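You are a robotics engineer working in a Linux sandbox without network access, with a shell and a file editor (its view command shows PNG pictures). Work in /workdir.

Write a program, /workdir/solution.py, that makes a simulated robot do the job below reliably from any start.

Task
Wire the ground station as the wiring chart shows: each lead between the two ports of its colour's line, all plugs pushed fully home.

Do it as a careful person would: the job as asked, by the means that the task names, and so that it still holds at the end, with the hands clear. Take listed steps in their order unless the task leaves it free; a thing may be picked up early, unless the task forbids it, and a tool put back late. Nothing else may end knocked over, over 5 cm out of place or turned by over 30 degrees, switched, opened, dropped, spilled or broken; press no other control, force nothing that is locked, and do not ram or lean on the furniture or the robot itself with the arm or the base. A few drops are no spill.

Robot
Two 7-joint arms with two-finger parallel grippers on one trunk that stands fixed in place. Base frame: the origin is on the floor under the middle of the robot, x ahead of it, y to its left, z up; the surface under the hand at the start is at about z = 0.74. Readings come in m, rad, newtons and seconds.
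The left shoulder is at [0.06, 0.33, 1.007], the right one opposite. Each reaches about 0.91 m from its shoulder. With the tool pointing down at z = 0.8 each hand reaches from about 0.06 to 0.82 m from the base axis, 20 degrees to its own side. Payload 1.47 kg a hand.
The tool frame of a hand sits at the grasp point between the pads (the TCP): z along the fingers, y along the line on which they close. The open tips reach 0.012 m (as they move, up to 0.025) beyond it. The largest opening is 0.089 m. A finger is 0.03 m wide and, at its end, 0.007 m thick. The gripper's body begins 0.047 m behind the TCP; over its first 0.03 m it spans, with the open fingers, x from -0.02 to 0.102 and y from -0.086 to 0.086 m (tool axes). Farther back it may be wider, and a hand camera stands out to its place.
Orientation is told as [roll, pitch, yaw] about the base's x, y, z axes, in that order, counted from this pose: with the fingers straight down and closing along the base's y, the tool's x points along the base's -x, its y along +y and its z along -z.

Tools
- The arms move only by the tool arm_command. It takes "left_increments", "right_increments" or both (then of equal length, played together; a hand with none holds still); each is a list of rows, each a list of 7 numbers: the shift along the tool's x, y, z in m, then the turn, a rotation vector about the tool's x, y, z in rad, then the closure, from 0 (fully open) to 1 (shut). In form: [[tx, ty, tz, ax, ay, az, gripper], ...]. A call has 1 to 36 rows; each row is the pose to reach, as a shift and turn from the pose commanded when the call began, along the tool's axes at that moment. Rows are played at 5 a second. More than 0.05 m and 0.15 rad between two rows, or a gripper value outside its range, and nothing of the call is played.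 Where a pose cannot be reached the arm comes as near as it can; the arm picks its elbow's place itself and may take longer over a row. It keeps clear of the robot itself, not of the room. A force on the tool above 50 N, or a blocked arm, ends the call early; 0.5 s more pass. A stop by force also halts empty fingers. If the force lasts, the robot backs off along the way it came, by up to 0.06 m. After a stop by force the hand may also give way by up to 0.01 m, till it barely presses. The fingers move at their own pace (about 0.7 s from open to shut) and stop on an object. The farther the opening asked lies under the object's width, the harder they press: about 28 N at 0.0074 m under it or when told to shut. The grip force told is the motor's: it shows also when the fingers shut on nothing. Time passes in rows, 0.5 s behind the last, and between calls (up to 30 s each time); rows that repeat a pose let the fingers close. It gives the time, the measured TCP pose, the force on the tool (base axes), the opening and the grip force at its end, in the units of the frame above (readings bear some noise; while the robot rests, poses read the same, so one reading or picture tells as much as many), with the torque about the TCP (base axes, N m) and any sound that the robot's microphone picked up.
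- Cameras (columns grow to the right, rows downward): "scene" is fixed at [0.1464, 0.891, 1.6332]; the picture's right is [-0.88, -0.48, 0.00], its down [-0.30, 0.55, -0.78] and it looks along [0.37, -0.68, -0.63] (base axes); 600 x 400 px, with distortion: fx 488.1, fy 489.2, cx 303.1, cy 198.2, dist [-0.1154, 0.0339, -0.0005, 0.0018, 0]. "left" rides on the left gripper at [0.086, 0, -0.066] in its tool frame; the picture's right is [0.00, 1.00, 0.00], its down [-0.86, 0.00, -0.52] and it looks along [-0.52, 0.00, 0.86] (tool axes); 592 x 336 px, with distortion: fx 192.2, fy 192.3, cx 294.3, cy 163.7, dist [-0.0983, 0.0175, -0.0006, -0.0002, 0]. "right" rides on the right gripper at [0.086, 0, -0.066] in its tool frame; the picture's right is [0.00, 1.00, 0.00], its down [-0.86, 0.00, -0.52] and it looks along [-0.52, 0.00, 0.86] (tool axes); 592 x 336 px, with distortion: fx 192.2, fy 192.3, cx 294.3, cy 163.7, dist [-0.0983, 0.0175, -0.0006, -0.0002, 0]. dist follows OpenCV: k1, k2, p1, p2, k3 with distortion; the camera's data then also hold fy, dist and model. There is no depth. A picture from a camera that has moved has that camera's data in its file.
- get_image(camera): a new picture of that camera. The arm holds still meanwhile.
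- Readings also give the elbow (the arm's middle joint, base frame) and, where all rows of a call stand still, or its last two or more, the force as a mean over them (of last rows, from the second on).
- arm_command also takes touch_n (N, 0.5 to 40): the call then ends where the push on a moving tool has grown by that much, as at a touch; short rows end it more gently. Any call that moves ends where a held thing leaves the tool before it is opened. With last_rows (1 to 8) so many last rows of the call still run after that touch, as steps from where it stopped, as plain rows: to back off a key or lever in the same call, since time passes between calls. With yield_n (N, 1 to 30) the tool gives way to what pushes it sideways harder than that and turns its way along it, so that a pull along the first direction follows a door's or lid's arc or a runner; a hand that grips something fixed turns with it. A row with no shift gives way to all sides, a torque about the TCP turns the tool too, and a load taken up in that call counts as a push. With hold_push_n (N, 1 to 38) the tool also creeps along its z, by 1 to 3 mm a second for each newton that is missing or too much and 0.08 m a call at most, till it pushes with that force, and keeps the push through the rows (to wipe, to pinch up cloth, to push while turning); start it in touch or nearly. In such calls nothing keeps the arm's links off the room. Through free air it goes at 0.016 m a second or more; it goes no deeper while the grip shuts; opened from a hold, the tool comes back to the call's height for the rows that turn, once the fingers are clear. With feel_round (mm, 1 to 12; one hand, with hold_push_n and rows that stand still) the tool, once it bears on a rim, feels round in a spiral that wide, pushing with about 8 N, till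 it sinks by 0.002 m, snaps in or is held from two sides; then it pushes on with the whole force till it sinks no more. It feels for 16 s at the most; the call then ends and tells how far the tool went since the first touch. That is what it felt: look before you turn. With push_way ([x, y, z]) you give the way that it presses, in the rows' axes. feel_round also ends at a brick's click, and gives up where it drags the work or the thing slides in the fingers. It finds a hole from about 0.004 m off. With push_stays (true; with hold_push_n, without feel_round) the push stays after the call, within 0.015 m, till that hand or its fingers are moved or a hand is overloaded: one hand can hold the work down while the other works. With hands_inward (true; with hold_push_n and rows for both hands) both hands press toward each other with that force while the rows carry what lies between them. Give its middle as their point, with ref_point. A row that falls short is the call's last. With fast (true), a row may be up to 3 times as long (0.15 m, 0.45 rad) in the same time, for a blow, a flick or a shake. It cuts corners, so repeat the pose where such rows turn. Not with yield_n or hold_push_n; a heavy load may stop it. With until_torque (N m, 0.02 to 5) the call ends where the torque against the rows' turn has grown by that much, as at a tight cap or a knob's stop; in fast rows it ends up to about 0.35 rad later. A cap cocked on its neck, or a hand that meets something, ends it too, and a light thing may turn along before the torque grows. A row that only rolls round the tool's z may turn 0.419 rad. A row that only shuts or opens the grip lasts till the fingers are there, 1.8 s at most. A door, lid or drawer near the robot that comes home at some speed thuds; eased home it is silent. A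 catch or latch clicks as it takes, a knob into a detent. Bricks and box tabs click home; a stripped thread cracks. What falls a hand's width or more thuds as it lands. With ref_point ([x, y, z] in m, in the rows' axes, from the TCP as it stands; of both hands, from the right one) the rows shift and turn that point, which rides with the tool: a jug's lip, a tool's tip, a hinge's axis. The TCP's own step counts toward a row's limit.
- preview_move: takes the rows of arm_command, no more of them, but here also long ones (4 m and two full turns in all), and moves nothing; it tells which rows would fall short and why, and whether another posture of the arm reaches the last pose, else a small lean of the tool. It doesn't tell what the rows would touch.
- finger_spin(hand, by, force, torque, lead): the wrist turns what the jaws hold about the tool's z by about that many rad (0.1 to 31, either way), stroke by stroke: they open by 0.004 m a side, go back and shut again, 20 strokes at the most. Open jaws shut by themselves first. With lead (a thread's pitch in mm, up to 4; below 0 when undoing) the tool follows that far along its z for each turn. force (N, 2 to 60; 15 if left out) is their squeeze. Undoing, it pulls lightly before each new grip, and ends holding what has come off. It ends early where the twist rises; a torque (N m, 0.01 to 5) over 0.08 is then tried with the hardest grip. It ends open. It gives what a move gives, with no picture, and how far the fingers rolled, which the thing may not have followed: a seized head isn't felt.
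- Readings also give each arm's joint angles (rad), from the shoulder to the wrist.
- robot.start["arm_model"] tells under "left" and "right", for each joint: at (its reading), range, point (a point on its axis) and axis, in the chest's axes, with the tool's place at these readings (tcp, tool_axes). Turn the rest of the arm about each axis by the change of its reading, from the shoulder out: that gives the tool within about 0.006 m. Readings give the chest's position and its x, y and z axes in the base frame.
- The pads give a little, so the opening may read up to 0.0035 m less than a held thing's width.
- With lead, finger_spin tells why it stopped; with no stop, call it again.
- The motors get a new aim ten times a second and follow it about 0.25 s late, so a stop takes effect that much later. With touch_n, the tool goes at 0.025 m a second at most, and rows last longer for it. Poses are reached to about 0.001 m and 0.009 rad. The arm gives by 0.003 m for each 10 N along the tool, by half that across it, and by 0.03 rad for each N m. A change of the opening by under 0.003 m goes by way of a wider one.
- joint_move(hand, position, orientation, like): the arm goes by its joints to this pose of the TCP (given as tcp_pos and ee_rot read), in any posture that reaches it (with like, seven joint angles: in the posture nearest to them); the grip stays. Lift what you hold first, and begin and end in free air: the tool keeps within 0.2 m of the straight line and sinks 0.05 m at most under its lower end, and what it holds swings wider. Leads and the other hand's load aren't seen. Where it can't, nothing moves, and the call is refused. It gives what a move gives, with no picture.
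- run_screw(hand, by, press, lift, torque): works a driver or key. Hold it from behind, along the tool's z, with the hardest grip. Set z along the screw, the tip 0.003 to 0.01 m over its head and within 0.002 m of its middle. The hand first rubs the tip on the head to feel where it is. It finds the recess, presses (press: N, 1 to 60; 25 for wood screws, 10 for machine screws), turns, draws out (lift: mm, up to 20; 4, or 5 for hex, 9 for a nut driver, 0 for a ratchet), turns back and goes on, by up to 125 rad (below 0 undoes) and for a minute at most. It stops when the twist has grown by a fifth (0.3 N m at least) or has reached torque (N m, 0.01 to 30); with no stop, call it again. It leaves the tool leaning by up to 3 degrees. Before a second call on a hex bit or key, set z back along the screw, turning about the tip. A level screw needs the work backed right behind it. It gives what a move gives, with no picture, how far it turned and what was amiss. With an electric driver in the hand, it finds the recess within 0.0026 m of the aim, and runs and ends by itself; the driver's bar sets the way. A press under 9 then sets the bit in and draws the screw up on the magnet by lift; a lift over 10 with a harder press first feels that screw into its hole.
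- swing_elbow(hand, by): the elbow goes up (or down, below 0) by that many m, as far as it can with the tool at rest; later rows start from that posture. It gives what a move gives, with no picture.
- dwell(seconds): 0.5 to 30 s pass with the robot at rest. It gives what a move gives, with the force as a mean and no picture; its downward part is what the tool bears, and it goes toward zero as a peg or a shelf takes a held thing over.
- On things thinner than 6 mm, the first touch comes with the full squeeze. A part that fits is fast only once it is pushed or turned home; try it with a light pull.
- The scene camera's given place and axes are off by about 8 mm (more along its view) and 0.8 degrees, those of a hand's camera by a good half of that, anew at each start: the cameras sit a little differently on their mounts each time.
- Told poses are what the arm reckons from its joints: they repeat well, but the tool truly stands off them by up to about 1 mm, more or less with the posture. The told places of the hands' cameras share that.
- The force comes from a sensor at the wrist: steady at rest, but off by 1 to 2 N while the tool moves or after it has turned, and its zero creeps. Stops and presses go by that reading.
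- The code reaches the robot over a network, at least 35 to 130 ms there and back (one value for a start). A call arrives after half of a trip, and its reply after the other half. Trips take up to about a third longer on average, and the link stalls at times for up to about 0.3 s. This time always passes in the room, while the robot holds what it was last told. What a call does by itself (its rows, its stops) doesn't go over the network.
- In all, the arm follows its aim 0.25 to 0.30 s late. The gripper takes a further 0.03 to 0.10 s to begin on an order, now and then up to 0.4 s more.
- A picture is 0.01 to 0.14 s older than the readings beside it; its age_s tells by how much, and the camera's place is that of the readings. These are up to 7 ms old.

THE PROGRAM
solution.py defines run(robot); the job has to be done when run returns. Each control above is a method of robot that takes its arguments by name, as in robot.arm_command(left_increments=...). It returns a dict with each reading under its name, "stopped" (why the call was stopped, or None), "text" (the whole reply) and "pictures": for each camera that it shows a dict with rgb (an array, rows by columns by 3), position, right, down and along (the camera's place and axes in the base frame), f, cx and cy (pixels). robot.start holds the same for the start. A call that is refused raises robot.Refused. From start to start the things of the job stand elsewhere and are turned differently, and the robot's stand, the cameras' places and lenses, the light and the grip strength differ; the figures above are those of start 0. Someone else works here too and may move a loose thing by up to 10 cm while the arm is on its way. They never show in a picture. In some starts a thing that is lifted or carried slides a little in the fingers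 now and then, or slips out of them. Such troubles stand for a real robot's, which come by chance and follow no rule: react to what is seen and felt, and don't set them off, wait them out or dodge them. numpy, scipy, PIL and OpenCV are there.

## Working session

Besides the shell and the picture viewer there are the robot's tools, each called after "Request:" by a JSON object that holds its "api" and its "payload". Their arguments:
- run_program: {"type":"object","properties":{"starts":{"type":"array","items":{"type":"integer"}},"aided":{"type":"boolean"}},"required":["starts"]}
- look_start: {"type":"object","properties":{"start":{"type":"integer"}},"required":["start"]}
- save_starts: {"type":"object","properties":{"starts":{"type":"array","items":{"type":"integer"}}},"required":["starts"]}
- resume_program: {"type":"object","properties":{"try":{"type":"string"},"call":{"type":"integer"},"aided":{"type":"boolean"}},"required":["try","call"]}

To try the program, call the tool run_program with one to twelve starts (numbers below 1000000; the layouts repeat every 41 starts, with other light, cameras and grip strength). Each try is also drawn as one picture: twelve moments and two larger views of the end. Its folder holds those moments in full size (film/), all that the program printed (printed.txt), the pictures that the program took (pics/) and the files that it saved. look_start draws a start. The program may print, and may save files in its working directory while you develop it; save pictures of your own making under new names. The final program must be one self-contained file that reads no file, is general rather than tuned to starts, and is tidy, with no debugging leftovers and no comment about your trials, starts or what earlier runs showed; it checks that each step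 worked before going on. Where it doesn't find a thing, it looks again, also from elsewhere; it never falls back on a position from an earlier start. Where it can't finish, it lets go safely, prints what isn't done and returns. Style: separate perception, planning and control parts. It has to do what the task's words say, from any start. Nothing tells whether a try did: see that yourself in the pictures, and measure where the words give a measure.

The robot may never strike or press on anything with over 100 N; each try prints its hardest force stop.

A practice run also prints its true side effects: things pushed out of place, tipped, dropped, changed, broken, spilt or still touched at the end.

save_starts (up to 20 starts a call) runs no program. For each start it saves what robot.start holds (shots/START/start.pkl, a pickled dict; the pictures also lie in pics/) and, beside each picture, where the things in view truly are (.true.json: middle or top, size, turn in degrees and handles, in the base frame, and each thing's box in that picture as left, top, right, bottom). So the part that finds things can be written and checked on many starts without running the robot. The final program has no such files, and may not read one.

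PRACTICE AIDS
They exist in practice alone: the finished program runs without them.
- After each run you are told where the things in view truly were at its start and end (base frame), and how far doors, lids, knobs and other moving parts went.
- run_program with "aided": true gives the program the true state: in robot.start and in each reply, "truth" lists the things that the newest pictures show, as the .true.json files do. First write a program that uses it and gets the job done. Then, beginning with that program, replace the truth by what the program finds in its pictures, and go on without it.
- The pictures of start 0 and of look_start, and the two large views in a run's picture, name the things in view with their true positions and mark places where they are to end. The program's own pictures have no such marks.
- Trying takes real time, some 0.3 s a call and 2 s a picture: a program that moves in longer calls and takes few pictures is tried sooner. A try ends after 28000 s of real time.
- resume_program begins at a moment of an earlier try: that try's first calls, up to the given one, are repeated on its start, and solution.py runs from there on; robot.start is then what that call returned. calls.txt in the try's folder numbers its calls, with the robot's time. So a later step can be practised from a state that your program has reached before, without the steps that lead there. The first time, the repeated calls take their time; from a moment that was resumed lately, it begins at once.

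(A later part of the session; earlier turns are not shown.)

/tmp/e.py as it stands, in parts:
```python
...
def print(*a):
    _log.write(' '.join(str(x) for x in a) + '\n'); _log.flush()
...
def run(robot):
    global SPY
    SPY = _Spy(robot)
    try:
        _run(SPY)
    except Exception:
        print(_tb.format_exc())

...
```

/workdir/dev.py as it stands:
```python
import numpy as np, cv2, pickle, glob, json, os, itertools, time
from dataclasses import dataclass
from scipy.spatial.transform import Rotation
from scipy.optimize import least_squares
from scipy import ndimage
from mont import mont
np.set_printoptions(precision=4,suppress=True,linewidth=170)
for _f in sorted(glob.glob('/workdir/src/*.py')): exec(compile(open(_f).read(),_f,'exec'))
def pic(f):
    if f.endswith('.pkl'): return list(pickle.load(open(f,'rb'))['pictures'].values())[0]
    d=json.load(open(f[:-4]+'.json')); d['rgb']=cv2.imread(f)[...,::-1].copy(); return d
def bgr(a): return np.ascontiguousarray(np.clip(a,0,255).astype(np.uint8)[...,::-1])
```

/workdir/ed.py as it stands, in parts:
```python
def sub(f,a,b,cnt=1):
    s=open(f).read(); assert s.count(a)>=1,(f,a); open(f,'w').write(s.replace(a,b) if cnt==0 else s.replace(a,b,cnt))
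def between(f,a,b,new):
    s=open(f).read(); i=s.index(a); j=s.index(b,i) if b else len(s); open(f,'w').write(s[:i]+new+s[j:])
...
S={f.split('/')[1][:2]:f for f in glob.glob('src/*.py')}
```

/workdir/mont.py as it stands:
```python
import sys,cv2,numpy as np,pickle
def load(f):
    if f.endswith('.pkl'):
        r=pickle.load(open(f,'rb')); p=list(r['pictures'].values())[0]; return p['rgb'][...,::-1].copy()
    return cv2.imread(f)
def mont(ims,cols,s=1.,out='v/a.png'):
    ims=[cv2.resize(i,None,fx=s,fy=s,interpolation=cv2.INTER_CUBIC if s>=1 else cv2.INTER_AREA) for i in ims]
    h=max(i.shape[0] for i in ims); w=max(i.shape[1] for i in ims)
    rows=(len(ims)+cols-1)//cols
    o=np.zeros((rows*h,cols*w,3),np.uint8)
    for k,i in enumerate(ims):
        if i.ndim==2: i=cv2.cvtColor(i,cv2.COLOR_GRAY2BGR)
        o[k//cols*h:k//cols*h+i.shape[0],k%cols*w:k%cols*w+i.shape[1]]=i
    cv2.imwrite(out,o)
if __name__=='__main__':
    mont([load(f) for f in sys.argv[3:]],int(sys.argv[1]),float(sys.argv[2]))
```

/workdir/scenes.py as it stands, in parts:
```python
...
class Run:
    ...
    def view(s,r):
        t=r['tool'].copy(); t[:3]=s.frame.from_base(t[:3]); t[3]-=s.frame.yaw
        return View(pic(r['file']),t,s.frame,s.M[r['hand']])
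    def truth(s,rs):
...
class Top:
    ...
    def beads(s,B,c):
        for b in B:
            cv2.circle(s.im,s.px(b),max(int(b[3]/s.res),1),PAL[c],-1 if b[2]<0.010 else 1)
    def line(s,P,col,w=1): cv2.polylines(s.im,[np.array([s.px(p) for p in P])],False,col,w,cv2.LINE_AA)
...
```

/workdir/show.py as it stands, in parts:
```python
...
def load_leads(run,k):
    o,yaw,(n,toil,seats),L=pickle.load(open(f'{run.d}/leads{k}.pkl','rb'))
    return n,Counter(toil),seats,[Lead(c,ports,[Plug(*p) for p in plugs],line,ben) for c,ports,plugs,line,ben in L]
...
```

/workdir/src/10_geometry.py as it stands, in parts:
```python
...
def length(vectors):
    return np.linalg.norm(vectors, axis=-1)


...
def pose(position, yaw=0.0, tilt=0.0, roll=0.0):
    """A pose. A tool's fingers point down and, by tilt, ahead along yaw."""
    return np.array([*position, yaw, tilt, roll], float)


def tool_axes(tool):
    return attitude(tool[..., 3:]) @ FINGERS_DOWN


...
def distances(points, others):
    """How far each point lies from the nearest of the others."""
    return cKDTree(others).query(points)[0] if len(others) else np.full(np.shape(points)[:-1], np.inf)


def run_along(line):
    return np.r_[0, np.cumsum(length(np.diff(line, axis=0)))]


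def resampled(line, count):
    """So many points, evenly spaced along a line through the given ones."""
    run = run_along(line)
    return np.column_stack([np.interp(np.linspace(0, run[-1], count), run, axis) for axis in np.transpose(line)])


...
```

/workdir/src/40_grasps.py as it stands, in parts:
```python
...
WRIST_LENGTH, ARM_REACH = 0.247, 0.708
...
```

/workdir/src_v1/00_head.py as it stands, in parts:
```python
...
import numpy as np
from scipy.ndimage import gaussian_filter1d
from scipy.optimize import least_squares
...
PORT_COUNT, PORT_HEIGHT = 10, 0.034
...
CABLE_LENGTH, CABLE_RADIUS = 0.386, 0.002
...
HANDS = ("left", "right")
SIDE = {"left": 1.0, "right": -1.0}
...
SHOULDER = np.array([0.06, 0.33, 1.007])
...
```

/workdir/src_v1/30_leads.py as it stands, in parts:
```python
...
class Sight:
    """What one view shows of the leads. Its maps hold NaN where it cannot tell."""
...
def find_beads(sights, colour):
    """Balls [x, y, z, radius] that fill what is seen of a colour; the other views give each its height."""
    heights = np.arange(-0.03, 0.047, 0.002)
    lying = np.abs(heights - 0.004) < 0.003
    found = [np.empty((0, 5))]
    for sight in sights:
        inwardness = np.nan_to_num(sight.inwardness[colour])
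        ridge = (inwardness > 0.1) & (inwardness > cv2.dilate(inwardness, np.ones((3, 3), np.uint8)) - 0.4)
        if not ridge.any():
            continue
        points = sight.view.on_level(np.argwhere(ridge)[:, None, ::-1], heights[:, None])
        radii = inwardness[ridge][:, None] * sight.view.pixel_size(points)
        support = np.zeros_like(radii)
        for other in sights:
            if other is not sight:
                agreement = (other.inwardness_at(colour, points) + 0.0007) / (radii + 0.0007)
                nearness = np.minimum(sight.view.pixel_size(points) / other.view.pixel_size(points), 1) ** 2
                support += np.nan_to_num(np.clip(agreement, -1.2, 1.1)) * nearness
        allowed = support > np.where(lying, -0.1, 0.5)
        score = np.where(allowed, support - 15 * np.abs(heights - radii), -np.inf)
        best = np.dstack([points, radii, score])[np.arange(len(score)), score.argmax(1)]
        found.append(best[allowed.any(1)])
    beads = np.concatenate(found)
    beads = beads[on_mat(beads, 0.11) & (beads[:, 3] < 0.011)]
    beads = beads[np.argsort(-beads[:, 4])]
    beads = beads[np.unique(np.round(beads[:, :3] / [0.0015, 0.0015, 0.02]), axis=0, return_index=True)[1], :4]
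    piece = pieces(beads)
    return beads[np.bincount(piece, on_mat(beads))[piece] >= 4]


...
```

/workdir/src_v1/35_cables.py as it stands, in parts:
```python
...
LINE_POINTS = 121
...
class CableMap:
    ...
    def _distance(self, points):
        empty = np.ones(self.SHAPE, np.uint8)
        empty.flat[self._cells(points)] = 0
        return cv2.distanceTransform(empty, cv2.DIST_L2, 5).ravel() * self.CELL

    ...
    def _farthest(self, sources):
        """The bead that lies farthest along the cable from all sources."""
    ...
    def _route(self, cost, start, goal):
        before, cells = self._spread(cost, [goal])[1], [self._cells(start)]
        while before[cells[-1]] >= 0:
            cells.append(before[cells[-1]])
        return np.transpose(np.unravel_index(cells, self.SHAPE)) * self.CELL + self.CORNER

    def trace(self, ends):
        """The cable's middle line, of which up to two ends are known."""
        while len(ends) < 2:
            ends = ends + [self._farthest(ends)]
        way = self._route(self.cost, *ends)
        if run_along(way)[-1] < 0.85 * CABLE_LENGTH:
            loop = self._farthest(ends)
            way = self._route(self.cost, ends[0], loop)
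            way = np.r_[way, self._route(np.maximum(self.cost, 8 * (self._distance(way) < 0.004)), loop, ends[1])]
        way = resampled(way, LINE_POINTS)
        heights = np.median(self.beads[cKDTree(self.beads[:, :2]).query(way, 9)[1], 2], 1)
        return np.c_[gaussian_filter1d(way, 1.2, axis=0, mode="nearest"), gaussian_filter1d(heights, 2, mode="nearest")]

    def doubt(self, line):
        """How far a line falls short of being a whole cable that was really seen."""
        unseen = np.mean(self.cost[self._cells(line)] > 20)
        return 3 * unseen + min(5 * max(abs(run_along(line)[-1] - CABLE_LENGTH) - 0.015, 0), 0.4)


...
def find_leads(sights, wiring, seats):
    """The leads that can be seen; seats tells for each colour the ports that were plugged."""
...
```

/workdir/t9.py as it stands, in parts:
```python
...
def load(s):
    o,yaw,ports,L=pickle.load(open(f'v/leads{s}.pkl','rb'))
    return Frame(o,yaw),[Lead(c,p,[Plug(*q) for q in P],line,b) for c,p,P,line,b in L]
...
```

```bash
cd /workdir && cat devwrap.py build.sh ed.py brief.sh show.py v1.py mkres.py exp6.py exp7.py; ls; ls runs 2>/dev/null | tail -30
```

```text
import time as _time, pickle as _pickle, json as _json, traceback as _tb
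_log = open('log.txt', 'w')
_truth = open('truth.jsonl', 'w')
np.set_printoptions(precision=4, suppress=True, linewidth=200)
def print(*a):
    _log.write(' '.join(str(x) for x in a) + '\n'); _log.flush()
class _Spy:
    def __init__(s, robot):
        s._r = robot; s.start = robot.start; s.Refused = robot.Refused; s.n = 0; s.truth = robot.start.get('truth'); s.t0 = _time.time()
    def __getattr__(s, name):
        f = getattr(s._r, name)
        def call(**kw):
            s.n += 1
            r = f(**kw)
            if r.get('truth'): s.truth = r['truth']
            rec = {k: v for k, v in r.items() if k not in ('pictures', 'text')}
            _truth.write(_json.dumps({'n': s.n, 'call': name, 'kw': {k: v for k, v in kw.items() if 'incre' not in k}, **rec}, default=str) + '\n'); _truth.flush()
            if name == 'get_image':
                p = dict(r['pictures'][kw['camera']]); rgb = p.pop('rgb')
                print(f'  #{s.n} image {kw["camera"]} {p["position"]}')
            elif name == 'preview_move':
                print(f'  #{s.n} preview {list(kw)[0][:5]} {r["text"][:200]}')
            else:
                hs = [h for h in HANDS if h + '_increments' in kw or kw.get('hand') == h]
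                print(f'  #{s.n} {name[:3]} t={r["time"]} real={_time.time()-s.t0:.0f}', *[f'{h[0]} {r[h+"_tcp_pos"]} {r[h+"_ee_rot"]} F{r[h+"_force"]} w{r[h+"_width"]} e{r[h+"_elbow"][2]:.2f}'.replace(', ', ',') for h in hs], {k: v for k, v in kw.items() if 'incre' not in k} or '', r.get('heard') or '', (r['stopped'] or '')[:110], ' '.join(l[:150] for l in r['text'].split('\n') if 'short' in l))
            return r
        return call
def _true(arms, colour=None):
    out = []
    for t in SPY.truth or []:
        if 'plug' in t['name'] and 'yaw' in t and colour in (None, t['name'].split()[0]):
            c = t['name'].split()[0]; a = [wrapped(np.radians(t['yaw'] + 90) - arms.frame.yaw), np.radians(t.get('tilt', 0) - 90), 0]
            out.append((c, pose(arms.frame.from_base(t['centre']) - attitude(a)[:, 0] * PIN_LENGTH[c] / 2, *a)))
    return out
def _nearest(arms, colour, p):
    T = [q for _, q in _true(arms, colour)]
    return min(T, key=lambda q: length(q[:3] - p)) if T else None
def _f(v): return '[' + ' '.join('%.1f' % x for x in v) + ']'
def SNAP(hand): SPY.get_image(camera='scene')
def INHAND(held, tag, port=None):
    arms = held.arms; v = arms.look(held.hand); t = v.tool; p = t[:3] + tool_axes(t) @ held.offset; q = _nearest(arms, held.colour, p); ring = ''
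    if port is not None:
        px = ring_near(v, port)
        if px is not None: r = v.rays(px); ring = 'ring' + _f((v.position + r * (port[0] - v.position[0]) / r[0] - port)[1:] * 1000)
    print('INHAND', held.colour, held.hand, tag, q is not None and _f((q[:3] - p) @ attitude([t[3], 0, 0]) * 1000) + _f(np.degrees([q[3] - t[3], q[4] - t[4] + held.tilt])), ring)
    print('held', [SPY.n, held.colour, tag, held.offset.tolist(), float(held.tilt)])
def SEATED(arms, hand, colour, port):
    arms.look(hand); q = _nearest(arms, colour, port)
    print('SEATED', SPY.n, colour, round(port[1], 3), q is not None and _f((q[:3] - port + 0.015 * AHEAD) * 1000) + _f(np.degrees(q[3:5])))
def SEEN(job, number, leads):
    print('ROUND', number, SPY.n, *[f'{l.colour}{l.seats}{len(l.loose)}/{run_along(l.line)[-1]:.2f}' + ''.join('<' + c[:3] for c in l.beneath) for l in leads])
    _pickle.dump((job.arms.frame.origin, job.arms.frame.yaw, (SPY.n, dict(job.toil), {c: set(s) for c, s in job.seats.items()}), [(l.colour, l.ports, [(p.pose, p.likeness, p.seat) for p in l.plugs], l.line, l.beneath) for l in leads]), open(f'leads{number}.pkl', 'wb'))
_run = run
def run(robot):
    global SPY
    SPY = _Spy(robot)
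    try:
        _run(SPY)
    except Exception:
        print(_tb.format_exc())
#!/bin/bash
# usage: build.sh [extra files]
cd /workdir
python3 - "$@" <<'PY'
import sys,glob,re
parts=[open(f).read().rstrip('\n') for f in sorted(glob.glob('src/*.py'))]
s='\n\n\n'.join(parts)+'\n'
if len(sys.argv)==1: s=re.sub(r'(?m)^.*#DEV\n','',s)
for f in sys.argv[1:]: s+=open(f).read()
open('solution.py','w').write(s); compile(s,'solution.py','exec')
PY
def sub(f,a,b,cnt=1):
    s=open(f).read(); assert s.count(a)>=1,(f,a); open(f,'w').write(s.replace(a,b) if cnt==0 else s.replace(a,b,cnt))
def between(f,a,b,new):
    s=open(f).read(); i=s.index(a); j=s.index(b,i) if b else len(s); open(f,'w').write(s[:i]+new+s[j:])
import glob
S={f.split('/')[1][:2]:f for f in glob.glob('src/*.py')}
#!/bin/bash
f=runs/$1/log.txt
if [ "$2" == "full" ]; then
grep -E '^(ROUND|SHIFT|FREE|Setback|Stopped|Not done|All leads|Traceback|  File|[A-Za-z]*Error|The )' $f | sed -E 's/\[0, 1\]0\/0\.[0-9]+(<[a-z]+)*/OK/g; s/ +0\. +0\. +\]/]/g; s/ +/ /g' | cut -c1-${3:-150} | awk '/^ROUND/{r=$2} r>='${4:-0}' && r<='${5:-99}
else
echo "$1 rounds $(grep '^ROUND' $f | tail -1 | cut -d' ' -f2) shifts $(grep -c '^SHIFT' $f) free $(grep -c '^FREE' $f) pushes $(grep -c '^PUSH' $f) presses $(grep -c '^PRESS' $f) $(grep -E '^(Not done|All leads)' $f | cut -c1-9)" $(grep -E '^(Setback|Stopped|Traceback|  File|[A-Za-z]*Error|The )' $f | sed 's/Setback://' | cut -c1-100 | sort | uniq -c)
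fi
"""show.py run rounds... -> v/a.png : top mosaics with what the program believed"""
from scenes import *
import pickle
def load_leads(run,k):
    o,yaw,(n,toil,seats),L=pickle.load(open(f'{run.d}/leads{k}.pkl','rb'))
    return n,Counter(toil),seats,[Lead(c,ports,[Plug(*p) for p in plugs],line,ben) for c,ports,plugs,line,ben in L]
def round_views(run,n):
    rs=[r for r in run.R if n-11<=r['n']<=n and r['hand']!='scene']
    return rs
def tile(run,k,res=0.0013,draw=True):
    n,toil,seats,leads=load_leads(run,k); rs=round_views(run,n)
    T=Top(res=res,x=(0.02,-0.42),y=(0.4,-0.4),views=[run.view(r) for r in rs])
    if draw:
        for l in leads:
            T.line(l.line,(255,255,255))
            for p in l.plugs: T.plug(p.pose,(255,0,255))
    T.text(f'{run.d[5:]} r{k} #{n}',col=(0,0,255))
    return T.im
if __name__=='__main__':
    ims=[]
    for a in sys.argv[1:]:
        if 'start' in a: run=Run(a)
        else: ims.append(tile(run,int(a.rstrip('n')),draw=not a.endswith('n')))
    c=2 if len(ims)>1 else 1
    while len(ims)%c: ims.append(ims[0]*0)
    cv2.imwrite('v/a.png',np.vstack([np.hstack(ims[i:i+c]) for i in range(0,len(ims),c)]))
from show import *
# usage: v1.py run item... ; item = rK (round mosaic), rKn, or call number (picture), optional crop n:x0,y0,x1,y1
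ims=[]
for a in sys.argv[1:]:
    if 'start' in a and '/' not in a: run=Run(a); continue
    a,*crop=a.split(':')
    if a[0]=='r' and '/' not in a: im=tile(run,int(a[1:].rstrip('n')),draw=not a.endswith('n'))
    elif a[0]=='f': im=cv2.imread(sorted(glob.glob(run.d+'/film/*.png')+glob.glob(run.d+'/film/*.jpg'))[int(a[1:])])
    else: im=cv2.imread(run.N[int(a)]['file'])
    if crop: x0,y0,x1,y1=map(int,crop[0].split(',')); im=im[y0:y1,x0:x1]
    k=min(616/im.shape[1],345/im.shape[0]); im=cv2.resize(im,None,fx=k,fy=k,interpolation=cv2.INTER_CUBIC); t=np.zeros((346,617,3),np.uint8); t[:im.shape[0],:im.shape[1]]=im
    if a[0]!='r': cv2.putText(t,a,(2,14),0,0.45,(0,0,255),1,cv2.LINE_AA)
    ims.append(t)
while len(ims)%2: ims.append(ims[0]*0)
cv2.imwrite('v/a.png',np.vstack([np.hstack(ims[i:i+2]) for i in range(0,len(ims),2)]))
"""mkres.py run expfile: builds a solution for resume_program with the run's calibration"""
import sys,os
from scenes import logval
d='runs/'+sys.argv[1]
head=f'''
def _resume(robot, closed=()):
    job = Job(Arms(robot)); arms = job.arms
    P = np.array({logval(d,'ports')}); arms.calibrate(station_frame(P), {{k: np.array(v) for k, v in {logval(d,'mounts')}.items()}})
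    print('mounts', {logval(d,'mounts')}); print('ports', P.tolist())
    ports = arms.frame.from_base(P); w = np.array(['blue', 'yellow', 'red', 'red', 'blue', 'black', 'yellow', 'green', 'green', 'black'])
    job.wiring = {{c: ports[w == c] for c in COLOURS}}
    for h in HANDS: arms.set_opening(h, 0 if h in closed else WORK_OPENING)
    return job, arms
def HANG(arms, hand, colour, tag, scene=False):
    v = arms.look(hand); t = v.tool
    if scene: SPY.get_image(camera='scene')
    raw = sorted([(arms.frame.from_base(x['centre']) - t[:3], x.get('tilt', 0)) for x in SPY.truth if x['name'] == colour + ' plug'], key=lambda r: -r[0][1])
    print('HANG', SPY.n, tag, 'z%.3f' % t[2], *[_f(p * 1000) + str(a) for p, a in raw], [x['centre'][2] for x in SPY.truth if x['name'] == colour + ' lead'])
'''
open('/tmp/e.py','w').write(open('devwrap.py').read()+head+open(sys.argv[2]).read()); os.system('./build.sh /tmp/e.py')

def HANG(arms, hand, colour, tag):
    v = arms.look(hand); t = v.tool
    T = sorted([q for _, q in _true(arms, colour)], key=lambda q: -q[1])
    raw = sorted([(arms.frame.from_base(x['centre']) - t[:3], x.get('tilt', 0)) for x in SPY.truth if x['name'] == colour + ' plug'], key=lambda r: -r[0][1])
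    print('HANG', tag, 'z%.3f' % t[2], *[_f(p * 1000) + str(a) for p, a in raw])
def _run(robot):
    job = Job(Arms(robot)); arms = job.arms; arms.come_home()
    job.wiring = read_chart(arms, survey_ports(arms))
    for number, (colour, y) in enumerate((('black', -0.2), ('black', 0.12))):
        leads = job.look(number); lead = [l for l in leads if l.colour == colour][0]
        hand, path = arms.choose(shift_options(arms.frame, lead, leads, pose([-0.315, y, 0])))
        arms.move(hand, path[:1], rest=2)
        take_hold(arms, hand, path[1], CABLE_WIDTHS, 0.006)
        carry(arms, hand, path[2:5], CABLE_WIDTHS, 0.02)
        HANG(arms, hand, colour, 'up')
        carry(arms, hand, path[5:8], CABLE_WIDTHS, 0.02)
        for k in range(3):
            for _ in range(6):
                HANG(arms, hand, colour, f'wait{k}'); _time.sleep(0.05)
            robot.dwell(seconds=4)
        for q in np.r_[np.linspace(path[7], path[8], 5)[1:], np.linspace(path[8], path[9], 4)[1:], path[10:]]:
            arms.move(hand, [q], 0.02); HANG(arms, hand, colour, 'down')
        let_go(arms, hand)
def _run(robot):
    job, arms = _resume(robot, ['left']); hand, colour = 'left', 'blue'
    HANG(arms, hand, colour, 'held', True)
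    arms.grip(hand, WORK_OPENING)
    HANG(arms, hand, colour, 'open', True)
    arms.play({hand: [shifted(arms.aim[hand], 0.05 * UP)]}, stride=0.02)
    HANG(arms, hand, colour, 'up', True)
    arms.rise([hand])
    HANG(arms, hand, colour, 'risen', True)
    arms.come_home()
    HANG(arms, hand, colour, 'home', True)
brief.sh
build.sh
cal_17_left.pkl
cal_17_right.pkl
cal_3_left.pkl
cal_3_right.pkl
cal_4_left.pkl
cal_4_right.pkl
dev.py
devwrap.py
ed.py
exp1.py
exp2.py
exp3.py
exp4.py
exp5.py
exp6.py
exp7.py
lib0.py
lint.py
mkres.py
mont.py
ov.py
pics
runs
scenes.py
shots
show.py
solution.py
src
src_v1
start0
t1.py
t10.py
t11.py
t12.py
t2.py
t3.py
t4.py
t5.py
t6.py
t7.py
t8.py
t9.py
v
v1.py
012_start0
012_start1
012_start11
012_start12
012_start2
012_start3
012_start4
012_start5
012_start6
012_start7
012_start8
012_start9
013_start0
013_start2
013_start3
013_start4
014_start1
014_start10
014_start11
014_start12
014_start14
014_start16
014_start43
014_start5
014_start6
014_start7
014_start8
014_start9
015_start0
016_start12
```

```bash
cd /workdir && n=$(grep -n "force on" runs/014_start14/log.txt | head -1 | cut -d: -f1); grep -n -i "exceed\|above 50\|overload" runs/014_start14/log.txt | head -3 | cut -c1-300; grep -n "Setback" runs/014_start14/log.txt; cat t11.py; python3 - <<'E'
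import json
for l in open('runs/014_start14/truth.jsonl'):
    r=json.loads(l)
    if r.get('truth'):
        for t in r['truth']:
            if 'lead' in t['name']: print(t); break
        else: continue
        break
import pickle
s=pickle.load(open('shots/0/start.pkl','rb'))
for j in s['arm_model']['left']['joints'] if 'joints' in s['arm_model']['left'] else s['arm_model']['left'].items(): print(j)
E
```

```text
756:Setback: a finger came down on something.
from show import *
import re
tot=0; good=[]
for d in sorted(sum([glob.glob(f'runs/{a}_start*') for a in sys.argv[1:]],[])):
    run=Run(d); k=None; ev=[]
    for l in open(d+'/log.txt'):
        if l.startswith('ROUND'): k=int(l.split()[1])
        if l.startswith('SHIFT'):
            a,b=[np.array(x.split(),float) for x in re.findall(r'\[([^\]]*)\]',l)]; ev.append([k,l.split()[1],l.split()[2],a,b,'',None])
        if l.startswith('Setback') and ev and ev[-1][0]==k: ev[-1][5]=l.strip()
        if 'image scene' in l and ev: ev[-1][6]=int(l.split()[0][1:])
    for k,c,h,a,b,sb,snap in ev:
        if sb or not os.path.exists(f'{d}/leads{k+1}.pkl'): continue
        out=[]
        for kk in (k,k+1):
            n,_,_,L=load_leads(run,kk); out.append([l for l in L if l.colour==c][0])
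        yaw=b[3] if '013' in d else wrapped(2*(b[3]-np.pi/2))/2
        F=Frame([b[0],b[1],0],yaw); P=sorted([np.r_[F.from_base(p.pose[:3])[:2],wrapped(p.pose[3]-yaw)] for p in out[1].plugs],key=lambda p:-p[1]); tot+=1
        off=abs(length(out[0].line[:,:2]-a[:2]).argmin()/120-0.5)*0.386
        if len(P)<2 or max(abs(p[2]) for p in P)>0.8: print(d[5:],k,c,h,'snap',snap,'off %.3f'%off,'spot',b[:2],round(yaw,1),'before',np.round([p.pose[3] for p in out[0].plugs],1),'after',*[p.round(2) for p in P])
        else: good.append(np.ravel(P))
print(tot,len(good),np.mean(good,0),np.std(good,0))
{'name': 'red lead', 'centre': [0.421, -0.016, 0.744], 'corners': [[0.351, -0.006, 0.749], [0.367, -0.062, 0.745], [0.516, -0.015, 0.746], [0.502, 0.035, 0.746]], 'top_z': 0.749}
('at', [1.17845, -0.32428, -0.65397, 2.04221, -0.19914, 1.36432, -2.54923])
('range', [[-3.05433, 3.05433], [-2.02458, 2.05949], [-3.05433, 3.05433], [-0.05236, 3.15905], [-3.05433, 3.05433], [-1.65806, 3.10669], [-3.05433, 3.05433]])
('point', [[0.06, 0.33, 0.0], [0.06, 0.33, 0.0], [0.0243, 0.4163, 0.2777], [0.0689, 0.392, 0.291], [0.3687, 0.2091, 0.2951], [0.3687, 0.2091, 0.2951], [0.4317, 0.1667, 0.198]])
('axis', [[0.0, 0.0, -1.0], [0.924, 0.3823, 0.0], [0.1218, -0.2945, -0.9479], [0.5129, 0.8363, -0.1939], [-0.8124, 0.5458, 0.2052], [0.5576, 0.8301, -0.0003], [0.0003, 0.0001, 1.0]])
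('slides', [False, False, False, False, False, False, False])
('tcp', [0.4317, 0.1667, 0.0483])
('tool_axes', [[-1.0, -0.0009, 0.0003], [-0.0009, 1.0, -0.0001], [-0.0003, -0.0001, -1.0]])
```

```bash
cd /workdir && python3 - <<'E'
import json,glob
for d in ['014_start14']:
    R=[json.loads(l) for l in open(f'runs/{d}/truth.jsonl')]
    for i,r in enumerate(R):
        if r['call']=='joint_move' and r.get('stopped'):
            for q in R[i-16:i+3]:
                if q['call'] in('arm_command','joint_move'):
                    print(q['n'],q['call'][:5],q['left_tcp_pos'],q['left_ee_rot'],q['left_joint angles'],q['left_width'],(q['stopped'] or '')[:50])
            n=r['n']
E
sed -n 735,765p runs/014_start14/log.txt | cut -c1-260 | grep -v image
```

```text
519 arm_c [0.4746, 0.086, 0.9897] [-0.005, -0.093, -0.002] [1.353, -0.052, -0.789, 2.037, -0.094, 1.063, -2.538] 0.0228 
520 joint [0.4744, 0.0858, 0.9898] [-0.003, -0.091, -0.002] [1.354, -0.051, -0.789, 2.035, -0.093, 1.066, -2.538] 0.0228 
521 joint [0.4001, 0.219, 1.0002] [-0.002, 0.001, -0.002] [1.26, -0.593, -0.775, 2.316, -0.417, 1.299, -2.449] 0.0228 
523 arm_c [0.4833, 0.2268, 0.862] [0.007, -0.417, -0.531] [1.506, -0.466, -1.433, 2.611, -0.911, 0.333, -2.836] 0.0228 
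525 arm_c [0.4121, 0.1055, 0.8611] [0.002, -0.419, -0.531] [1.517, -0.302, -1.079, 2.69, -0.909, 0.272, -2.424] 0.0228 
527 arm_c [0.3912, 0.1988, 0.8216] [0.0, -0.421, -0.529] [1.21, -0.337, -1.152, 2.862, -1.199, 0.115, -2.475] 0.0228 
530 arm_c [0.4104, 0.1884, 0.7878] [-0.004, -0.419, -0.508] [2.264, -0.056, -2.009, 2.892, -0.318, -0.188, -3.081] 0.0228 
531 arm_c [0.4099, 0.1893, 0.7735] [-0.005, -0.412, -0.506] [3.06, -0.098, -2.815, 2.882, -0.344, -0.241, -3.06] 0.0228 
532 arm_c [0.4098, 0.189, 0.7904] [-0.004, -0.415, -0.504] [2.745, -0.038, -2.611, 2.836, -0.855, -0.176, -2.644] 0.0228 
533 joint [0.412, 0.1984, 0.7682] [0.008, -0.257, -0.413] [2.452, -0.143, -2.269, 2.744, -0.803, 0.079, -2.597] 0.0228 stopped (left hand): the force on the tool passed 
534 joint [0.4112, 0.1974, 0.768] [0.009, -0.255, -0.415] [2.454, -0.143, -2.267, 2.744, -0.801, 0.079, -2.595] 0.0232 
535 arm_c [0.4734, 0.2491, 0.9202] [0.005, -0.1, -0.003] [1.33, -0.361, -1.073, 2.374, -0.45, 0.897, -2.601] 0.0228 
   candidate green 4 [-0.0493 -0.129   0.0291 -3.1028  0.0049  0.0102] 0.31
   candidate blue 29 [-0.1627  0.1693  0.0065 -0.5326  0.0487 -0.0016] 0.75
   candidate black 46 [-0.2181 -0.0309  0.0054  0.1084 -0.0023  0.0002] 0.7
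   candidate black 30 [-0.1796 -0.1223  0.0048  0.4893  0.0027 -0.0637] 0.56
   candidate black 7 [-0.0076  0.0666  0.0085  0.7421 -0.0002  0.0059] 0.03
ROUND 13 518 red[0, 1]0/0.39<yel yellow[0, 1]0/0.39 green[0, 1]0/0.39 blue[0]1/0.39 black[]2/0.39
AGENDA 1.54 blue:seat1 black:(-0.340,-0.12,0.4) black:seat0
  #519 arm t=670.5 real=1167 l [0.4746,0.086,0.9897] [-0.005,-0.093,-0.002] F[0.3,-0.4,-0.1] w0.0228 e1.30 r [0.4744,-0.2742,0.9903] [0.0,-0.103,0.0] F[0.3,-0.1,0.8] w0.0228 e1.26    
  #520 joi t=672.1 real=1169 r [0.3298,-0.5205,1.0498] [0.002,-0.004,0.0] F[0.7,0.0,0.5] w0.0224 e1.16 {'hand': 'right', 'position': [0.33, -0.52, 1.05], 'orientation': [0, 0, 0], 'like': [1.3, -0.6, -0.8, 2.3, -0.4, 1.3, -2.4]}   
  #521 joi t=674.2 real=1170 l [0.4001,0.219,1.0002] [-0.002,0.001,-0.002] F[0.0,-0.2,0.0] w0.0228 e1.27 {'hand': 'left', 'position': [0.4, 0.22, 1.0], 'orientation': [0, 0, 0], 'like': [1.3, -0.6, -0.8, 2.3, -0.4, 1.3, -2.4]}   
  #522 preview left_ every row is in reach
  #523 arm t=677.2 real=1173 l [0.4833,0.2268,0.862] [0.007,-0.417,-0.531] F[0.0,-0.2,0.1] w0.0228 e1.27    
  #525 arm t=679.2 real=1176 l [0.4121,0.1055,0.8611] [0.002,-0.419,-0.531] F[0.0,-0.1,-0.1] w0.0228 e1.29    
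  #527 arm t=681.0 real=1178 l [0.3912,0.1988,0.8216] [0.0,-0.421,-0.529] F[0.0,-0.4,0.3] w0.0228 e1.29    
CLOSE blue [-0.1627  0.1693  0.0065 -0.5326  0.0487 -0.0016] 0.75 [-0.1633  0.1696  0.0058 -0.5078 -0.0128  0.0075] 0.69
  #529 preview left_ every row is in reach
  #530 arm t=682.8 real=1181 l [0.4104,0.1884,0.7878] [-0.004,-0.419,-0.508] F[-0.5,0.0,-0.1] w0.0228 e1.30    
  #531 arm t=685.0 real=1183 l [0.4099,0.1893,0.7735] [-0.005,-0.412,-0.506] F[0.1,0.1,-0.1] w0.0228 e1.29 {'touch_n': 3}   left hand out of reach, approached as far as the arm can: row 8 (row 8: joint 1, 7 at its end (1 is at the shoulder); short by 0.005 m a
Setback: a finger came down on something.
  #532 arm t=685.9 real=1184 l [0.4098,0.189,0.7904] [-0.004,-0.415,-0.504] F[-0.2,0.1,0.0] w0.0228 e1.30    left hand out of reach, approached as far as the arm can: row 1 (row 1: the arm can't take that pose from this posture; short by 0.017 m and 0.0 rad)
  #533 joi t=687.4 real=1186 l [0.412,0.1984,0.7682] [0.008,-0.257,-0.413] F[0.3,0.6,4.4] w0.0228 e1.29 {'hand': 'left', 'position': [0.4, 0.22, 1.0], 'orientation': [0, 0, 0], 'like': [1.3, -0.6, -0.8, 2.3, -0.4, 1.3, -2.4]}  stopped (left hand): the force on
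  #534 joi t=689.5 real=1190 r [0.3998,-0.2208,1.0001] [0.002,-0.002,0.0] F[0.2,0.2,0.9] w0.0228 e1.27 {'hand': 'right', 'position': [0.4, -0.22, 1.0], 'orientation': [0, 0, 0], 'like': [1.3, -0.6, -0.8, 2.3, -0.4, 1.3, -2.4]}   
  #535 arm t=692.5 real=1192 l [0.4734,0.2491,0.9202] [0.005,-0.1,-0.003] F[0.1,0.3,-0.2] w0.0228 e1.29 r [0.4745,-0.1087,0.9198] [-0.003,-0.096,0.0] F[-0.1,-0.1,0.4] w0.0228 e1.30    
  #538 arm t=694.7 real=1196 l [0.3038,0.2498,0.9202] [0.002,0.099,0.0] F[0.3,0.2,-0.1] w0.0228 e1.23 r [0.3045,-0.1091,0.9202] [0.0,0.099,0.003] F[0.3,0.4,0.8] w0.0228 e1.28    
```

```bash
cd /workdir && cat > t13.py <<'E'
from scenes import *
import json,sys
rows=[]
for d in sorted(sum([glob.glob(f'runs/{a}_start*') for a in sys.argv[1:]],[])):
    for l in open(d+'/truth.jsonl'):
        r=json.loads(l)
        if r['call']=='arm_command' and r['kw'].get('touch_n')==3:
            for h in HANDS:
                p=np.array(r[h+'_tcp_pos']); e=r[h+'_ee_rot']
                if p[2]<0.82 and e[1]<-0.2:
                    t=pose(p,e[2],-e[1],e[0]); w=(p-WRIST_LENGTH*tool_axes(t)[:,2])*[1,SIDE[h],1]-SHOULDER
                    rows.append((length(w),d[5:],r['n'],h,p.round(2),round(e[2],2),np.round(r[h+'_joint angles'],1)))
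rows.sort(key=lambda r:r[0])
print(len(rows))
for r in rows[:26]: print('%.3f'%r[0],*r[1:])
E
python3 t13.py 013 014
```

```text
305
0.169 014_start8 766 left [0.33 0.31 0.77] 0.09 [ 0.9 -0.5 -1.3  3.  -2.   0.4 -1.5]
0.238 013_start2 343 left [0.36 0.18 0.77] -0.33 [ 0.9  0.1 -0.5  2.6 -2.6 -0.  -0.5]
0.239 013_start4 660 left [0.39 0.25 0.77] -0.4 [ 2.6 -0.  -2.6  3.  -0.4 -0.3 -3.1]
0.241 014_start16 575 left [0.39 0.38 0.77] -0.16 [ 1.1 -0.7 -1.7  2.8 -1.8  0.4 -2.3]
0.247 013_start2 601 right [ 0.34 -0.2   0.77] -0.33 [ 0.9 -0.1 -0.4  2.9 -1.4  0.3 -1. ]
0.247 014_start8 805 left [0.39 0.21 0.77] -0.12 [ 0.9  0.1 -0.7  2.6 -2.3 -0.  -0.7]
0.248 014_start14 487 left [0.4  0.31 0.77] -0.43 [ 1.4 -0.6 -1.8  2.8 -1.8  0.2 -2.3]
0.248 014_start1 515 left [0.39 0.37 0.77] -0.34 [ 1.1 -0.8 -1.8  2.8 -1.7  0.4 -2.6]
0.249 013_start4 616 left [0.41 0.34 0.77] -0.05 [ 1.4 -0.5 -1.8  2.8 -1.9  0.3 -1.8]
0.251 014_start8 404 left [0.41 0.31 0.77] -0.22 [ 1.4 -0.6 -1.8  2.8 -1.9  0.3 -2. ]
0.252 014_start10 364 left [0.41 0.31 0.77] -0.03 [ 1.6 -0.4 -1.8  2.7 -2.   0.2 -1.5]
0.253 014_start5 229 right [ 0.39 -0.24  0.77] -0.01 [ 0.9  0.1 -0.8  2.7 -2.1  0.  -0.9]
0.257 014_start11 589 left [0.42 0.33 0.77] -0.04 [ 1.5 -0.4 -1.8  2.7 -1.9  0.2 -1.7]
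0.259 014_start5 703 left [0.4  0.41 0.77] -0.14 [ 1.1 -0.7 -1.8  2.8 -1.8  0.4 -2.4]
0.260 014_start1 554 left [0.41 0.26 0.77] -0.5 [ 1.7 -0.4 -1.9  2.7 -1.9  0.1 -2.1]
0.261 014_start16 626 left [0.41 0.27 0.77] -0.43 [ 1.7 -0.5 -1.9  2.7 -1.9  0.2 -2. ]
0.262 014_start5 742 left [0.42 0.32 0.77] 0.2 [ 0.6  0.1 -0.7  2.6 -2.2 -0.  -0.8]
0.262 014_start9 695 left [0.4  0.3  0.77] -0.62 [ 1.3 -0.9 -1.8  2.8 -1.7  0.5 -2.7]
0.262 014_start43 796 right [ 0.36 -0.16  0.77] -0.04 [ 1.   0.  -0.6  2.8 -1.6  0.2 -1.1]
0.264 014_start43 835 right [ 0.37 -0.25  0.77] -0.48 [ 0.9 -0.1 -0.7  2.8 -1.3  0.3 -1.3]
0.265 013_start4 689 left [0.39 0.25 0.77] -0.79 [ 1.4 -1.3 -1.7  2.8 -1.8  0.9 -2.9]
0.265 013_start2 640 right [ 0.36 -0.28  0.77] -0.83 [ 0.8 -0.1 -0.5  2.9 -1.2  0.4 -0.9]
0.268 013_start4 539 right [ 0.28 -0.12  0.77] -0.26 [ 1.  -0.1 -0.2  2.9 -1.1  0.4 -1. ]
0.270 013_start4 655 left [0.42 0.25 0.77] -0.41 [ 2.9 -0.1 -2.9  2.9 -0.4 -0.3 -3.1]
0.270 014_start5 781 left [0.32 0.09 0.77] -0.27 [ 1.1  0.  -0.5  2.7 -1.6  0.1 -1.1]
0.273 014_start8 180 right [ 0.37 -0.17  0.77] -0.13 [ 1.   0.  -0.6  2.7 -1.5  0.2 -1.1]
```

```bash
cd /workdir && python3 v1.py 014_start12 r35 f-1 014_start16 r35 f-1 && python3 - <<'E'
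import json,glob,numpy as np
W=[]
for f in glob.glob('runs/01[34]_*/truth.jsonl'):
    prev={'left':1,'right':1}
    for l in open(f):
        r=json.loads(l)
        for h in prev:
            if h+'_width' in r:
                w=r[h+'_width']
                if w<0.007 and prev[h]>0.02: W.append(round(w*1000,1))
                prev[h]=w
import collections; print(sorted(collections.Counter(W).items()))
E
```

```text
[(0.0, 1), (1.3, 1), (1.9, 2), (2.0, 3), (2.3, 18), (2.4, 16), (2.5, 3), (2.6, 4), (2.7, 28), (2.8, 18), (2.9, 28), (3.0, 6), (3.1, 2), (3.2, 16), (3.3, 4), (3.6, 1)]
```

View /workdir/v/a.png

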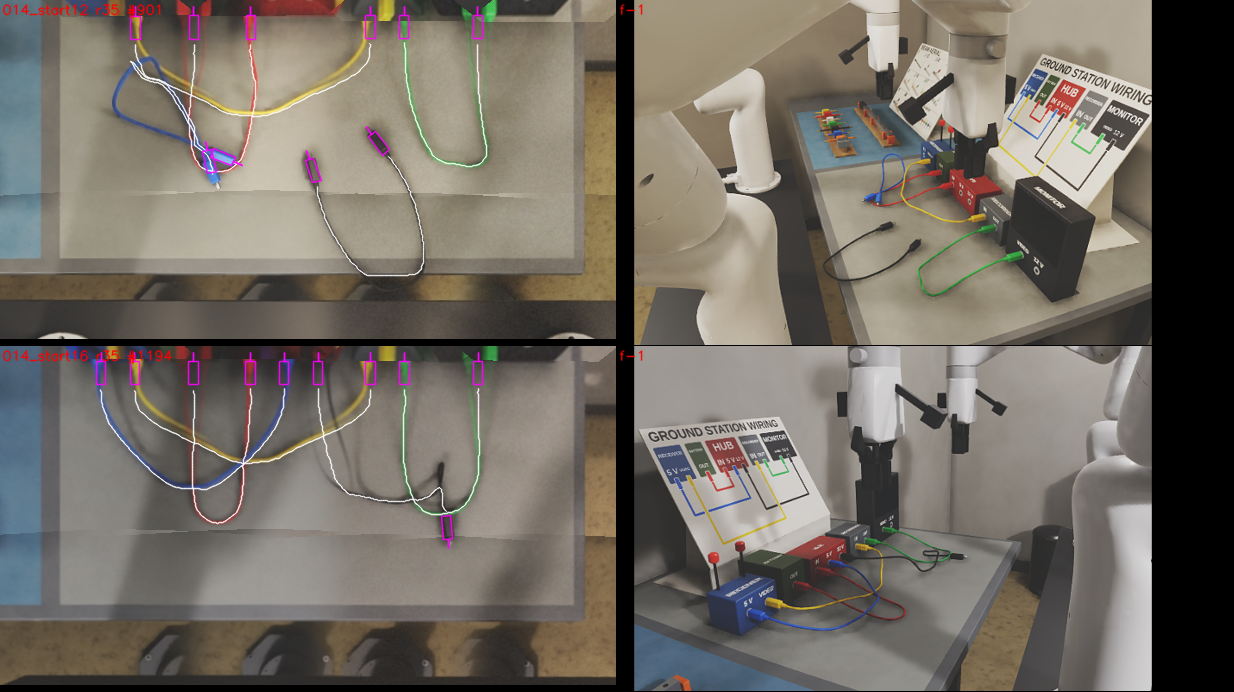

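```bash
cd /workdir && cat scenes.py && nproc && cat t10.py
```

```text
from dev import *
import sys
def logval(d,key):
    for l in open(d+'/log.txt'):
        if l.startswith(key+' '): return eval(l[len(key)+1:])
def load_run(d):
    F=sorted(glob.glob(d+'/pics/*.png'),key=lambda f:int(os.path.basename(f).split('_')[0]))
    F=[f for f in F if not os.path.basename(f).startswith('000_')]
    out=[];last=None
    for l in map(json.loads,open(d+'/truth.jsonl')):
        if 'left_tcp_pos' in l: last=l
        if l['call']=='get_image' and len(out)<len(F):
            h=l['kw']['camera']; r=dict(n=l['n'],hand=h,file=F[len(out)],truth=l.get('truth'))
            if h!='scene' and last:
                ro,pi,ya=last[h+'_ee_rot']; r.update(tool=pose(last[h+'_tcp_pos'],ya,-pi,ro),width=last[h+'_width'])
            out.append(r)
    return out
class Run:
    def __init__(s,d):
        d=s.d=d if '/' in d else 'runs/'+d; s.R=load_run(d); s.N={r['n']:r for r in s.R}
        P=logval(d,'ports')
        if P is None: s.frame=Frame(); s.M={h:np.zeros(6) for h in HANDS}
        else:
            s.frame=station_frame(np.array(P)); s.ports=s.frame.from_base(P); s.M={k:np.array(v) for k,v in logval(d,'mounts').items()}
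    def view(s,r):
        t=r['tool'].copy(); t[:3]=s.frame.from_base(t[:3]); t[3]-=s.frame.yaw
        return View(pic(r['file']),t,s.frame,s.M[r['hand']])
    def truth(s,rs):
        out=[]
        for r in rs:
            for t in r['truth'] or []:
                if 'plug' in t['name'] and 'yaw' in t:
                    c=t['name'].split()[0]; a=[wrapped(np.radians(t['yaw']+90)),np.radians(t.get('tilt',0)-90),0]
                    p=pose(s.frame.from_base(t['centre'])-attitude(a)[:,0]*PIN_LENGTH[c]/2,*a)
                    if all(length(p[:3]-q[:3])>0.003 for _,q in out): out.append((c,p))
        return out
PAL=dict(zip(COLOURS,[(0,0,255),(0,220,255),(0,200,0),(255,60,0),(0,0,0)]))
class Top:
    def __init__(s,res=0.001,x=(0.02,-0.42),y=(0.4,-0.4),views=()):
        s.res,s.x,s.y=res,x[0],y[0]
        Y,X=np.meshgrid(np.arange(y[0],y[1],-res),np.arange(x[0],x[1],-res)); P=np.stack([X,Y,0*X+0.004],-1); acc=np.full(P.shape,190e-9);W=np.full(X.shape,1e-9)
        for v in views:
            px=v.project(P); w=(v.inside(px)&(px[...,1]<176+np.maximum(abs(px[...,0]-294)-50,0)*0.7))/(length(P-v.position)/0.4)**30
            acc=acc+sample(v.rgb,px)*w[...,None]; W=W+w
        s.im=bgr(acc/W[...,None])
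    def px(s,p): return (int(round((s.y-p[1])/s.res)),int(round((s.x-p[0])/s.res)))
    def beads(s,B,c):
        for b in B:
            cv2.circle(s.im,s.px(b),max(int(b[3]/s.res),1),PAL[c],-1 if b[2]<0.010 else 1)
    def line(s,P,col,w=1): cv2.polylines(s.im,[np.array([s.px(p) for p in P])],False,col,w,cv2.LINE_AA)
    def plug(s,p,col=(255,255,255)):
        s.line(p[:3]+np.array([(-15,6,0),(15,6,0),(15,0,0),(27,0,0),(15,0,0),(15,-6,0),(-15,-6,0),(-15,6,0)])/1000@attitude(p[3:]).T,col)
    def text(s,t,p=None,col=(255,255,255)): cv2.putText(s.im,str(t),(2,14) if p is None else s.px(p),0,0.45,col,1,cv2.LINE_AA)
def perr(c,p,T):
    q=[q for k,q in T if k==c]
    if not q: return None
    q=min(q,key=lambda q:length(q[:3]-p[:3])); return np.r_[(p[:3]-q[:3])@attitude([q[3],0,0])*1000,np.degrees(wrapped(p[3:5]-q[3:5])),np.degrees(q[4])]
2
from show import *
ims=[]
for name,k in (('013_start2',1),('013_start2',2),('013_start3',15),('013_start3',19)):
    run=Run(name); n,toil,seats,leads=load_leads(run,k); t=time.time()
    ag=Agenda(leads,run.frame,toil); st=ag.next_step(); lead=st.lead
    T=Top(res=0.0013,views=[run.view(r) for r in round_views(run,n)])
    if st.spot is not None:
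        o=shift_options(run.frame,lead,leads,SPOTS[st.spot]); print('shift',len(o)); o=nudge_options(run.frame,lead,leads)
    else:
        print(hindrances(st.plug,lead,leads)); o=freeing_options(run.frame,lead,leads,st.plug,st.seat)
    print(len(o),time.time()-t,[(h,p[1][[0,1,3]],p[-1][[0,1,3]]) for h,p in o[:2]])
    for h,p in o[:1]: T.line([p[1],p[-1]],(255,0,255),2); T.text('o',p[-1])
    ims.append(T.im)
cv2.imwrite('v/a.png',np.vstack([np.hstack(ims[i:i+2]) for i in range(0,len(ims),2)]))
```

```bash
cd /workdir && cat dev.py && cp -r src src_v2 && cat > t14.py <<'E'
"""perception again on saved rounds; compares with what was believed then and with the truth"""
from show import *
from multiprocessing import Pool
import dev, io, contextlib
def one(a):
    d,k=a; run=Run(d); n,toil,seats,old=load_leads(run,k)
    rs=[r for r in run.R if r['n']<=n and r['hand']!='scene']; rs=rs[-16:] if n-rs[-16]['n']<26 and rs[-16]['tool'][2]>0.9 and rs[-16]['tool'][2]<0.94 and abs(rs[-16]['tool'][4])<0.15 else rs[-8:]
    t=time.time()
    with contextlib.redirect_stdout(io.StringIO()):
        new=find_leads([Sight(run.view(r)) for r in rs],{l.colour:l.ports for l in old},seats)
    tops={}
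    for r in rs:
        for x in r['truth'] or []:
            if x['name'].endswith(' lead') and 'top_z' in x: tops[x['name'].split()[0]]=x['top_z']-0.74
    out=[]
    for l,o in zip(new,old):
        out.append((d[5:],k,l.colour,len(o.plugs),len(l.plugs),run_along(o.line)[-1],run_along(l.line)[-1],o.line[:,2].max(),l.line[:,2].max(),tops.get(l.colour,np.nan),distances(l.line,o.line).max(),len(l.seats),time.time()-t))
    return out
if __name__=='__main__':
    jobs=[]
    for d in sorted(glob.glob(f'runs/{sys.argv[1]}_start*')):
        ks=sorted(int(f.split('leads')[1][:-4]) for f in glob.glob(d+'/leads*.pkl'))
        jobs+=[(d,k) for k in ks[:22][int(sys.argv[3])::int(sys.argv[2])]]
    R=sum(Pool(2).map(one,jobs),[]); pickle.dump(R,open('/tmp/t14.pkl','wb'))
    for r in R:
        if r[10]>0.008 or abs(r[6]-0.386)>0.03 or abs(r[8]-r[9])>0.012: print(*r[:5],*['%.3f'%x for x in r[5:11]],r[11])
    print(len(R),np.mean([r[-1] for r in R]))
E
python3 - <<'E'
from ed import *
sub(S['30'],"heights = np.arange(-0.03, 0.047, 0.002)","heights = np.arange(-0.03, 0.13, 0.002)")
sub(S['30'],"support - 15 * np.abs(heights - radii), -np.inf)","support - 15 * np.abs(heights - radii).clip(0, 0.06), -np.inf)")
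E
time python3 t14.py 014 4 1
```

```text
import numpy as np, cv2, pickle, glob, json, os, itertools, time
from dataclasses import dataclass
from scipy.spatial.transform import Rotation
from scipy.optimize import least_squares
from scipy import ndimage
from mont import mont
np.set_printoptions(precision=4,suppress=True,linewidth=170)
for _f in sorted(glob.glob('/workdir/src/*.py')): exec(compile(open(_f).read(),_f,'exec'))
def pic(f):
    if f.endswith('.pkl'): return list(pickle.load(open(f,'rb'))['pictures'].values())[0]
    d=json.load(open(f[:-4]+'.json')); d['rgb']=cv2.imread(f)[...,::-1].copy(); return d
def bgr(a): return np.ascontiguousarray(np.clip(a,0,255).astype(np.uint8)[...,::-1])
014_start1 13 black 2 2 0.385 0.399 0.005 0.020 0.007 0.016 0
014_start10 5 blue 2 2 0.415 0.419 0.006 0.006 0.006 0.004 0
014_start10 9 black 2 2 0.395 0.404 0.037 0.044 0.025 0.008 0
014_start11 21 black 2 2 0.388 0.398 0.034 0.034 0.034 0.010 2
014_start12 13 black 2 2 0.376 0.381 0.009 0.012 0.012 0.010 0
014_start12 17 blue 2 2 0.418 0.518 0.045 0.073 0.073 0.062 0
014_start12 17 black 2 2 0.380 0.398 0.010 0.020 0.012 0.017 0
014_start12 21 blue 2 2 0.371 0.406 0.040 0.066 0.067 0.062 0
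014_start12 21 black 2 2 0.374 0.445 0.010 0.060 0.012 0.051 0
014_start14 13 black 2 2 0.385 0.499 0.032 0.102 0.031 0.075 0
014_start14 17 black 2 2 0.387 0.409 0.034 0.036 0.034 0.015 1
014_start16 13 black 1 1 0.134 0.134 0.008 0.008 0.008 0.000 0
014_start16 17 black 1 1 0.085 0.085 0.008 0.008 0.008 0.000 0
014_start16 21 black 2 2 0.684 0.712 0.036 0.063 0.036 0.032 1
014_start43 9 yellow 2 2 0.426 0.426 0.010 0.010 0.010 0.000 0
014_start43 13 black 2 2 0.394 0.502 0.019 0.080 0.028 0.064 0
014_start43 17 black 2 2 0.399 0.425 0.033 0.043 0.028 0.028 0
014_start43 21 black 2 2 0.401 0.403 0.019 0.033 0.028 0.019 0
014_start5 9 black 2 2 0.392 0.409 0.034 0.034 0.034 0.020 2
014_start7 1 black 2 2 0.459 0.462 0.020 0.021 0.029 0.004 0
014_start7 9 black 2 2 0.442 0.442 0.018 0.018 0.027 0.000 0
014_start7 17 blue 2 2 0.316 0.316 0.039 0.039 0.038 0.001 2
014_start7 21 blue 2 2 0.315 0.315 0.038 0.038 0.038 0.000 2
014_start8 13 blue 2 2 0.411 0.536 0.044 0.064 0.068 0.053 0
014_start8 17 blue 2 2 0.402 0.417 0.010 0.010 0.011 0.008 0
340 4.123906877461602
real	2m28.266s
user	4m18.900s
sys	0m7.154s
```

```bash
cd /workdir && python3 - <<'E'
from ed import *
sub(S['30'],"support - 15 * np.abs(heights - radii).clip(0, 0.06), -np.inf)","support - 15 * np.abs(heights - radii), -np.inf)")
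sub(S['30'],"allowed = support > np.where(lying, -0.1, 0.5)","allowed = support > np.where(lying, -0.1, np.where(heights < PORT_HEIGHT + 0.012, 0.5, 1.2))")
between(S['35'],"    def trace(self, ends):","    def doubt",'''    def _raised(self, way):
        """The line along a way over the table, at the height of the beads."""
        way = resampled(way, LINE_POINTS)
        heights = np.median(self.beads[cKDTree(self.beads[:, :2]).query(way, 9)[1], 2], 1)
        return resampled(np.c_[gaussian_filter1d(way, 1.2, axis=0, mode="nearest"),
                               gaussian_filter1d(median_filter(heights, 7), 2, mode="nearest")], LINE_POINTS)

    def trace(self, ends):
        """The cable's middle line, of which up to two ends are known."""
        while len(ends) < 2:
            ends = ends + [self._farthest(ends)]
        way = self._route(self.cost, *ends)
        if run_along(self._raised(way))[-1] < 0.8 * CABLE_LENGTH:
            loop = self._farthest(ends)
            way = self._route(self.cost, ends[0], loop)
            way = np.r_[way, self._route(np.maximum(self.cost, 8 * (self._distance(way) < 0.004)), loop, ends[1])]
        return self._raised(way)

''')
sub(S['00'],"import gaussian_filter1d","import gaussian_filter1d, median_filter")
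E
time python3 t14.py 014 4 1
```

```text
014_start10 5 blue 2 2 0.415 0.419 0.006 0.006 0.006 0.004 0
014_start10 9 black 2 2 0.395 0.397 0.037 0.039 0.025 0.003 0
014_start12 17 blue 2 2 0.418 0.401 0.045 0.042 0.073 0.003 0
014_start12 21 blue 2 2 0.371 0.356 0.040 0.036 0.067 0.004 0
014_start16 13 black 1 1 0.134 0.134 0.008 0.008 0.008 0.001 0
014_start16 17 black 1 1 0.085 0.085 0.008 0.008 0.008 0.001 0
014_start16 21 black 2 2 0.684 0.680 0.036 0.036 0.036 0.003 1
014_start43 9 yellow 2 2 0.426 0.424 0.010 0.010 0.010 0.003 0
014_start7 1 black 2 2 0.459 0.459 0.020 0.020 0.029 0.004 0
014_start7 9 black 2 2 0.442 0.440 0.018 0.017 0.027 0.002 0
014_start7 17 blue 2 2 0.316 0.315 0.039 0.038 0.038 0.002 2
014_start7 21 blue 2 2 0.315 0.314 0.038 0.038 0.038 0.001 2
014_start8 13 blue 2 2 0.411 0.453 0.044 0.065 0.068 0.048 0
340 3.522895122976864
real	2m5.005s
user	3m51.282s
sys	0m6.612s
```

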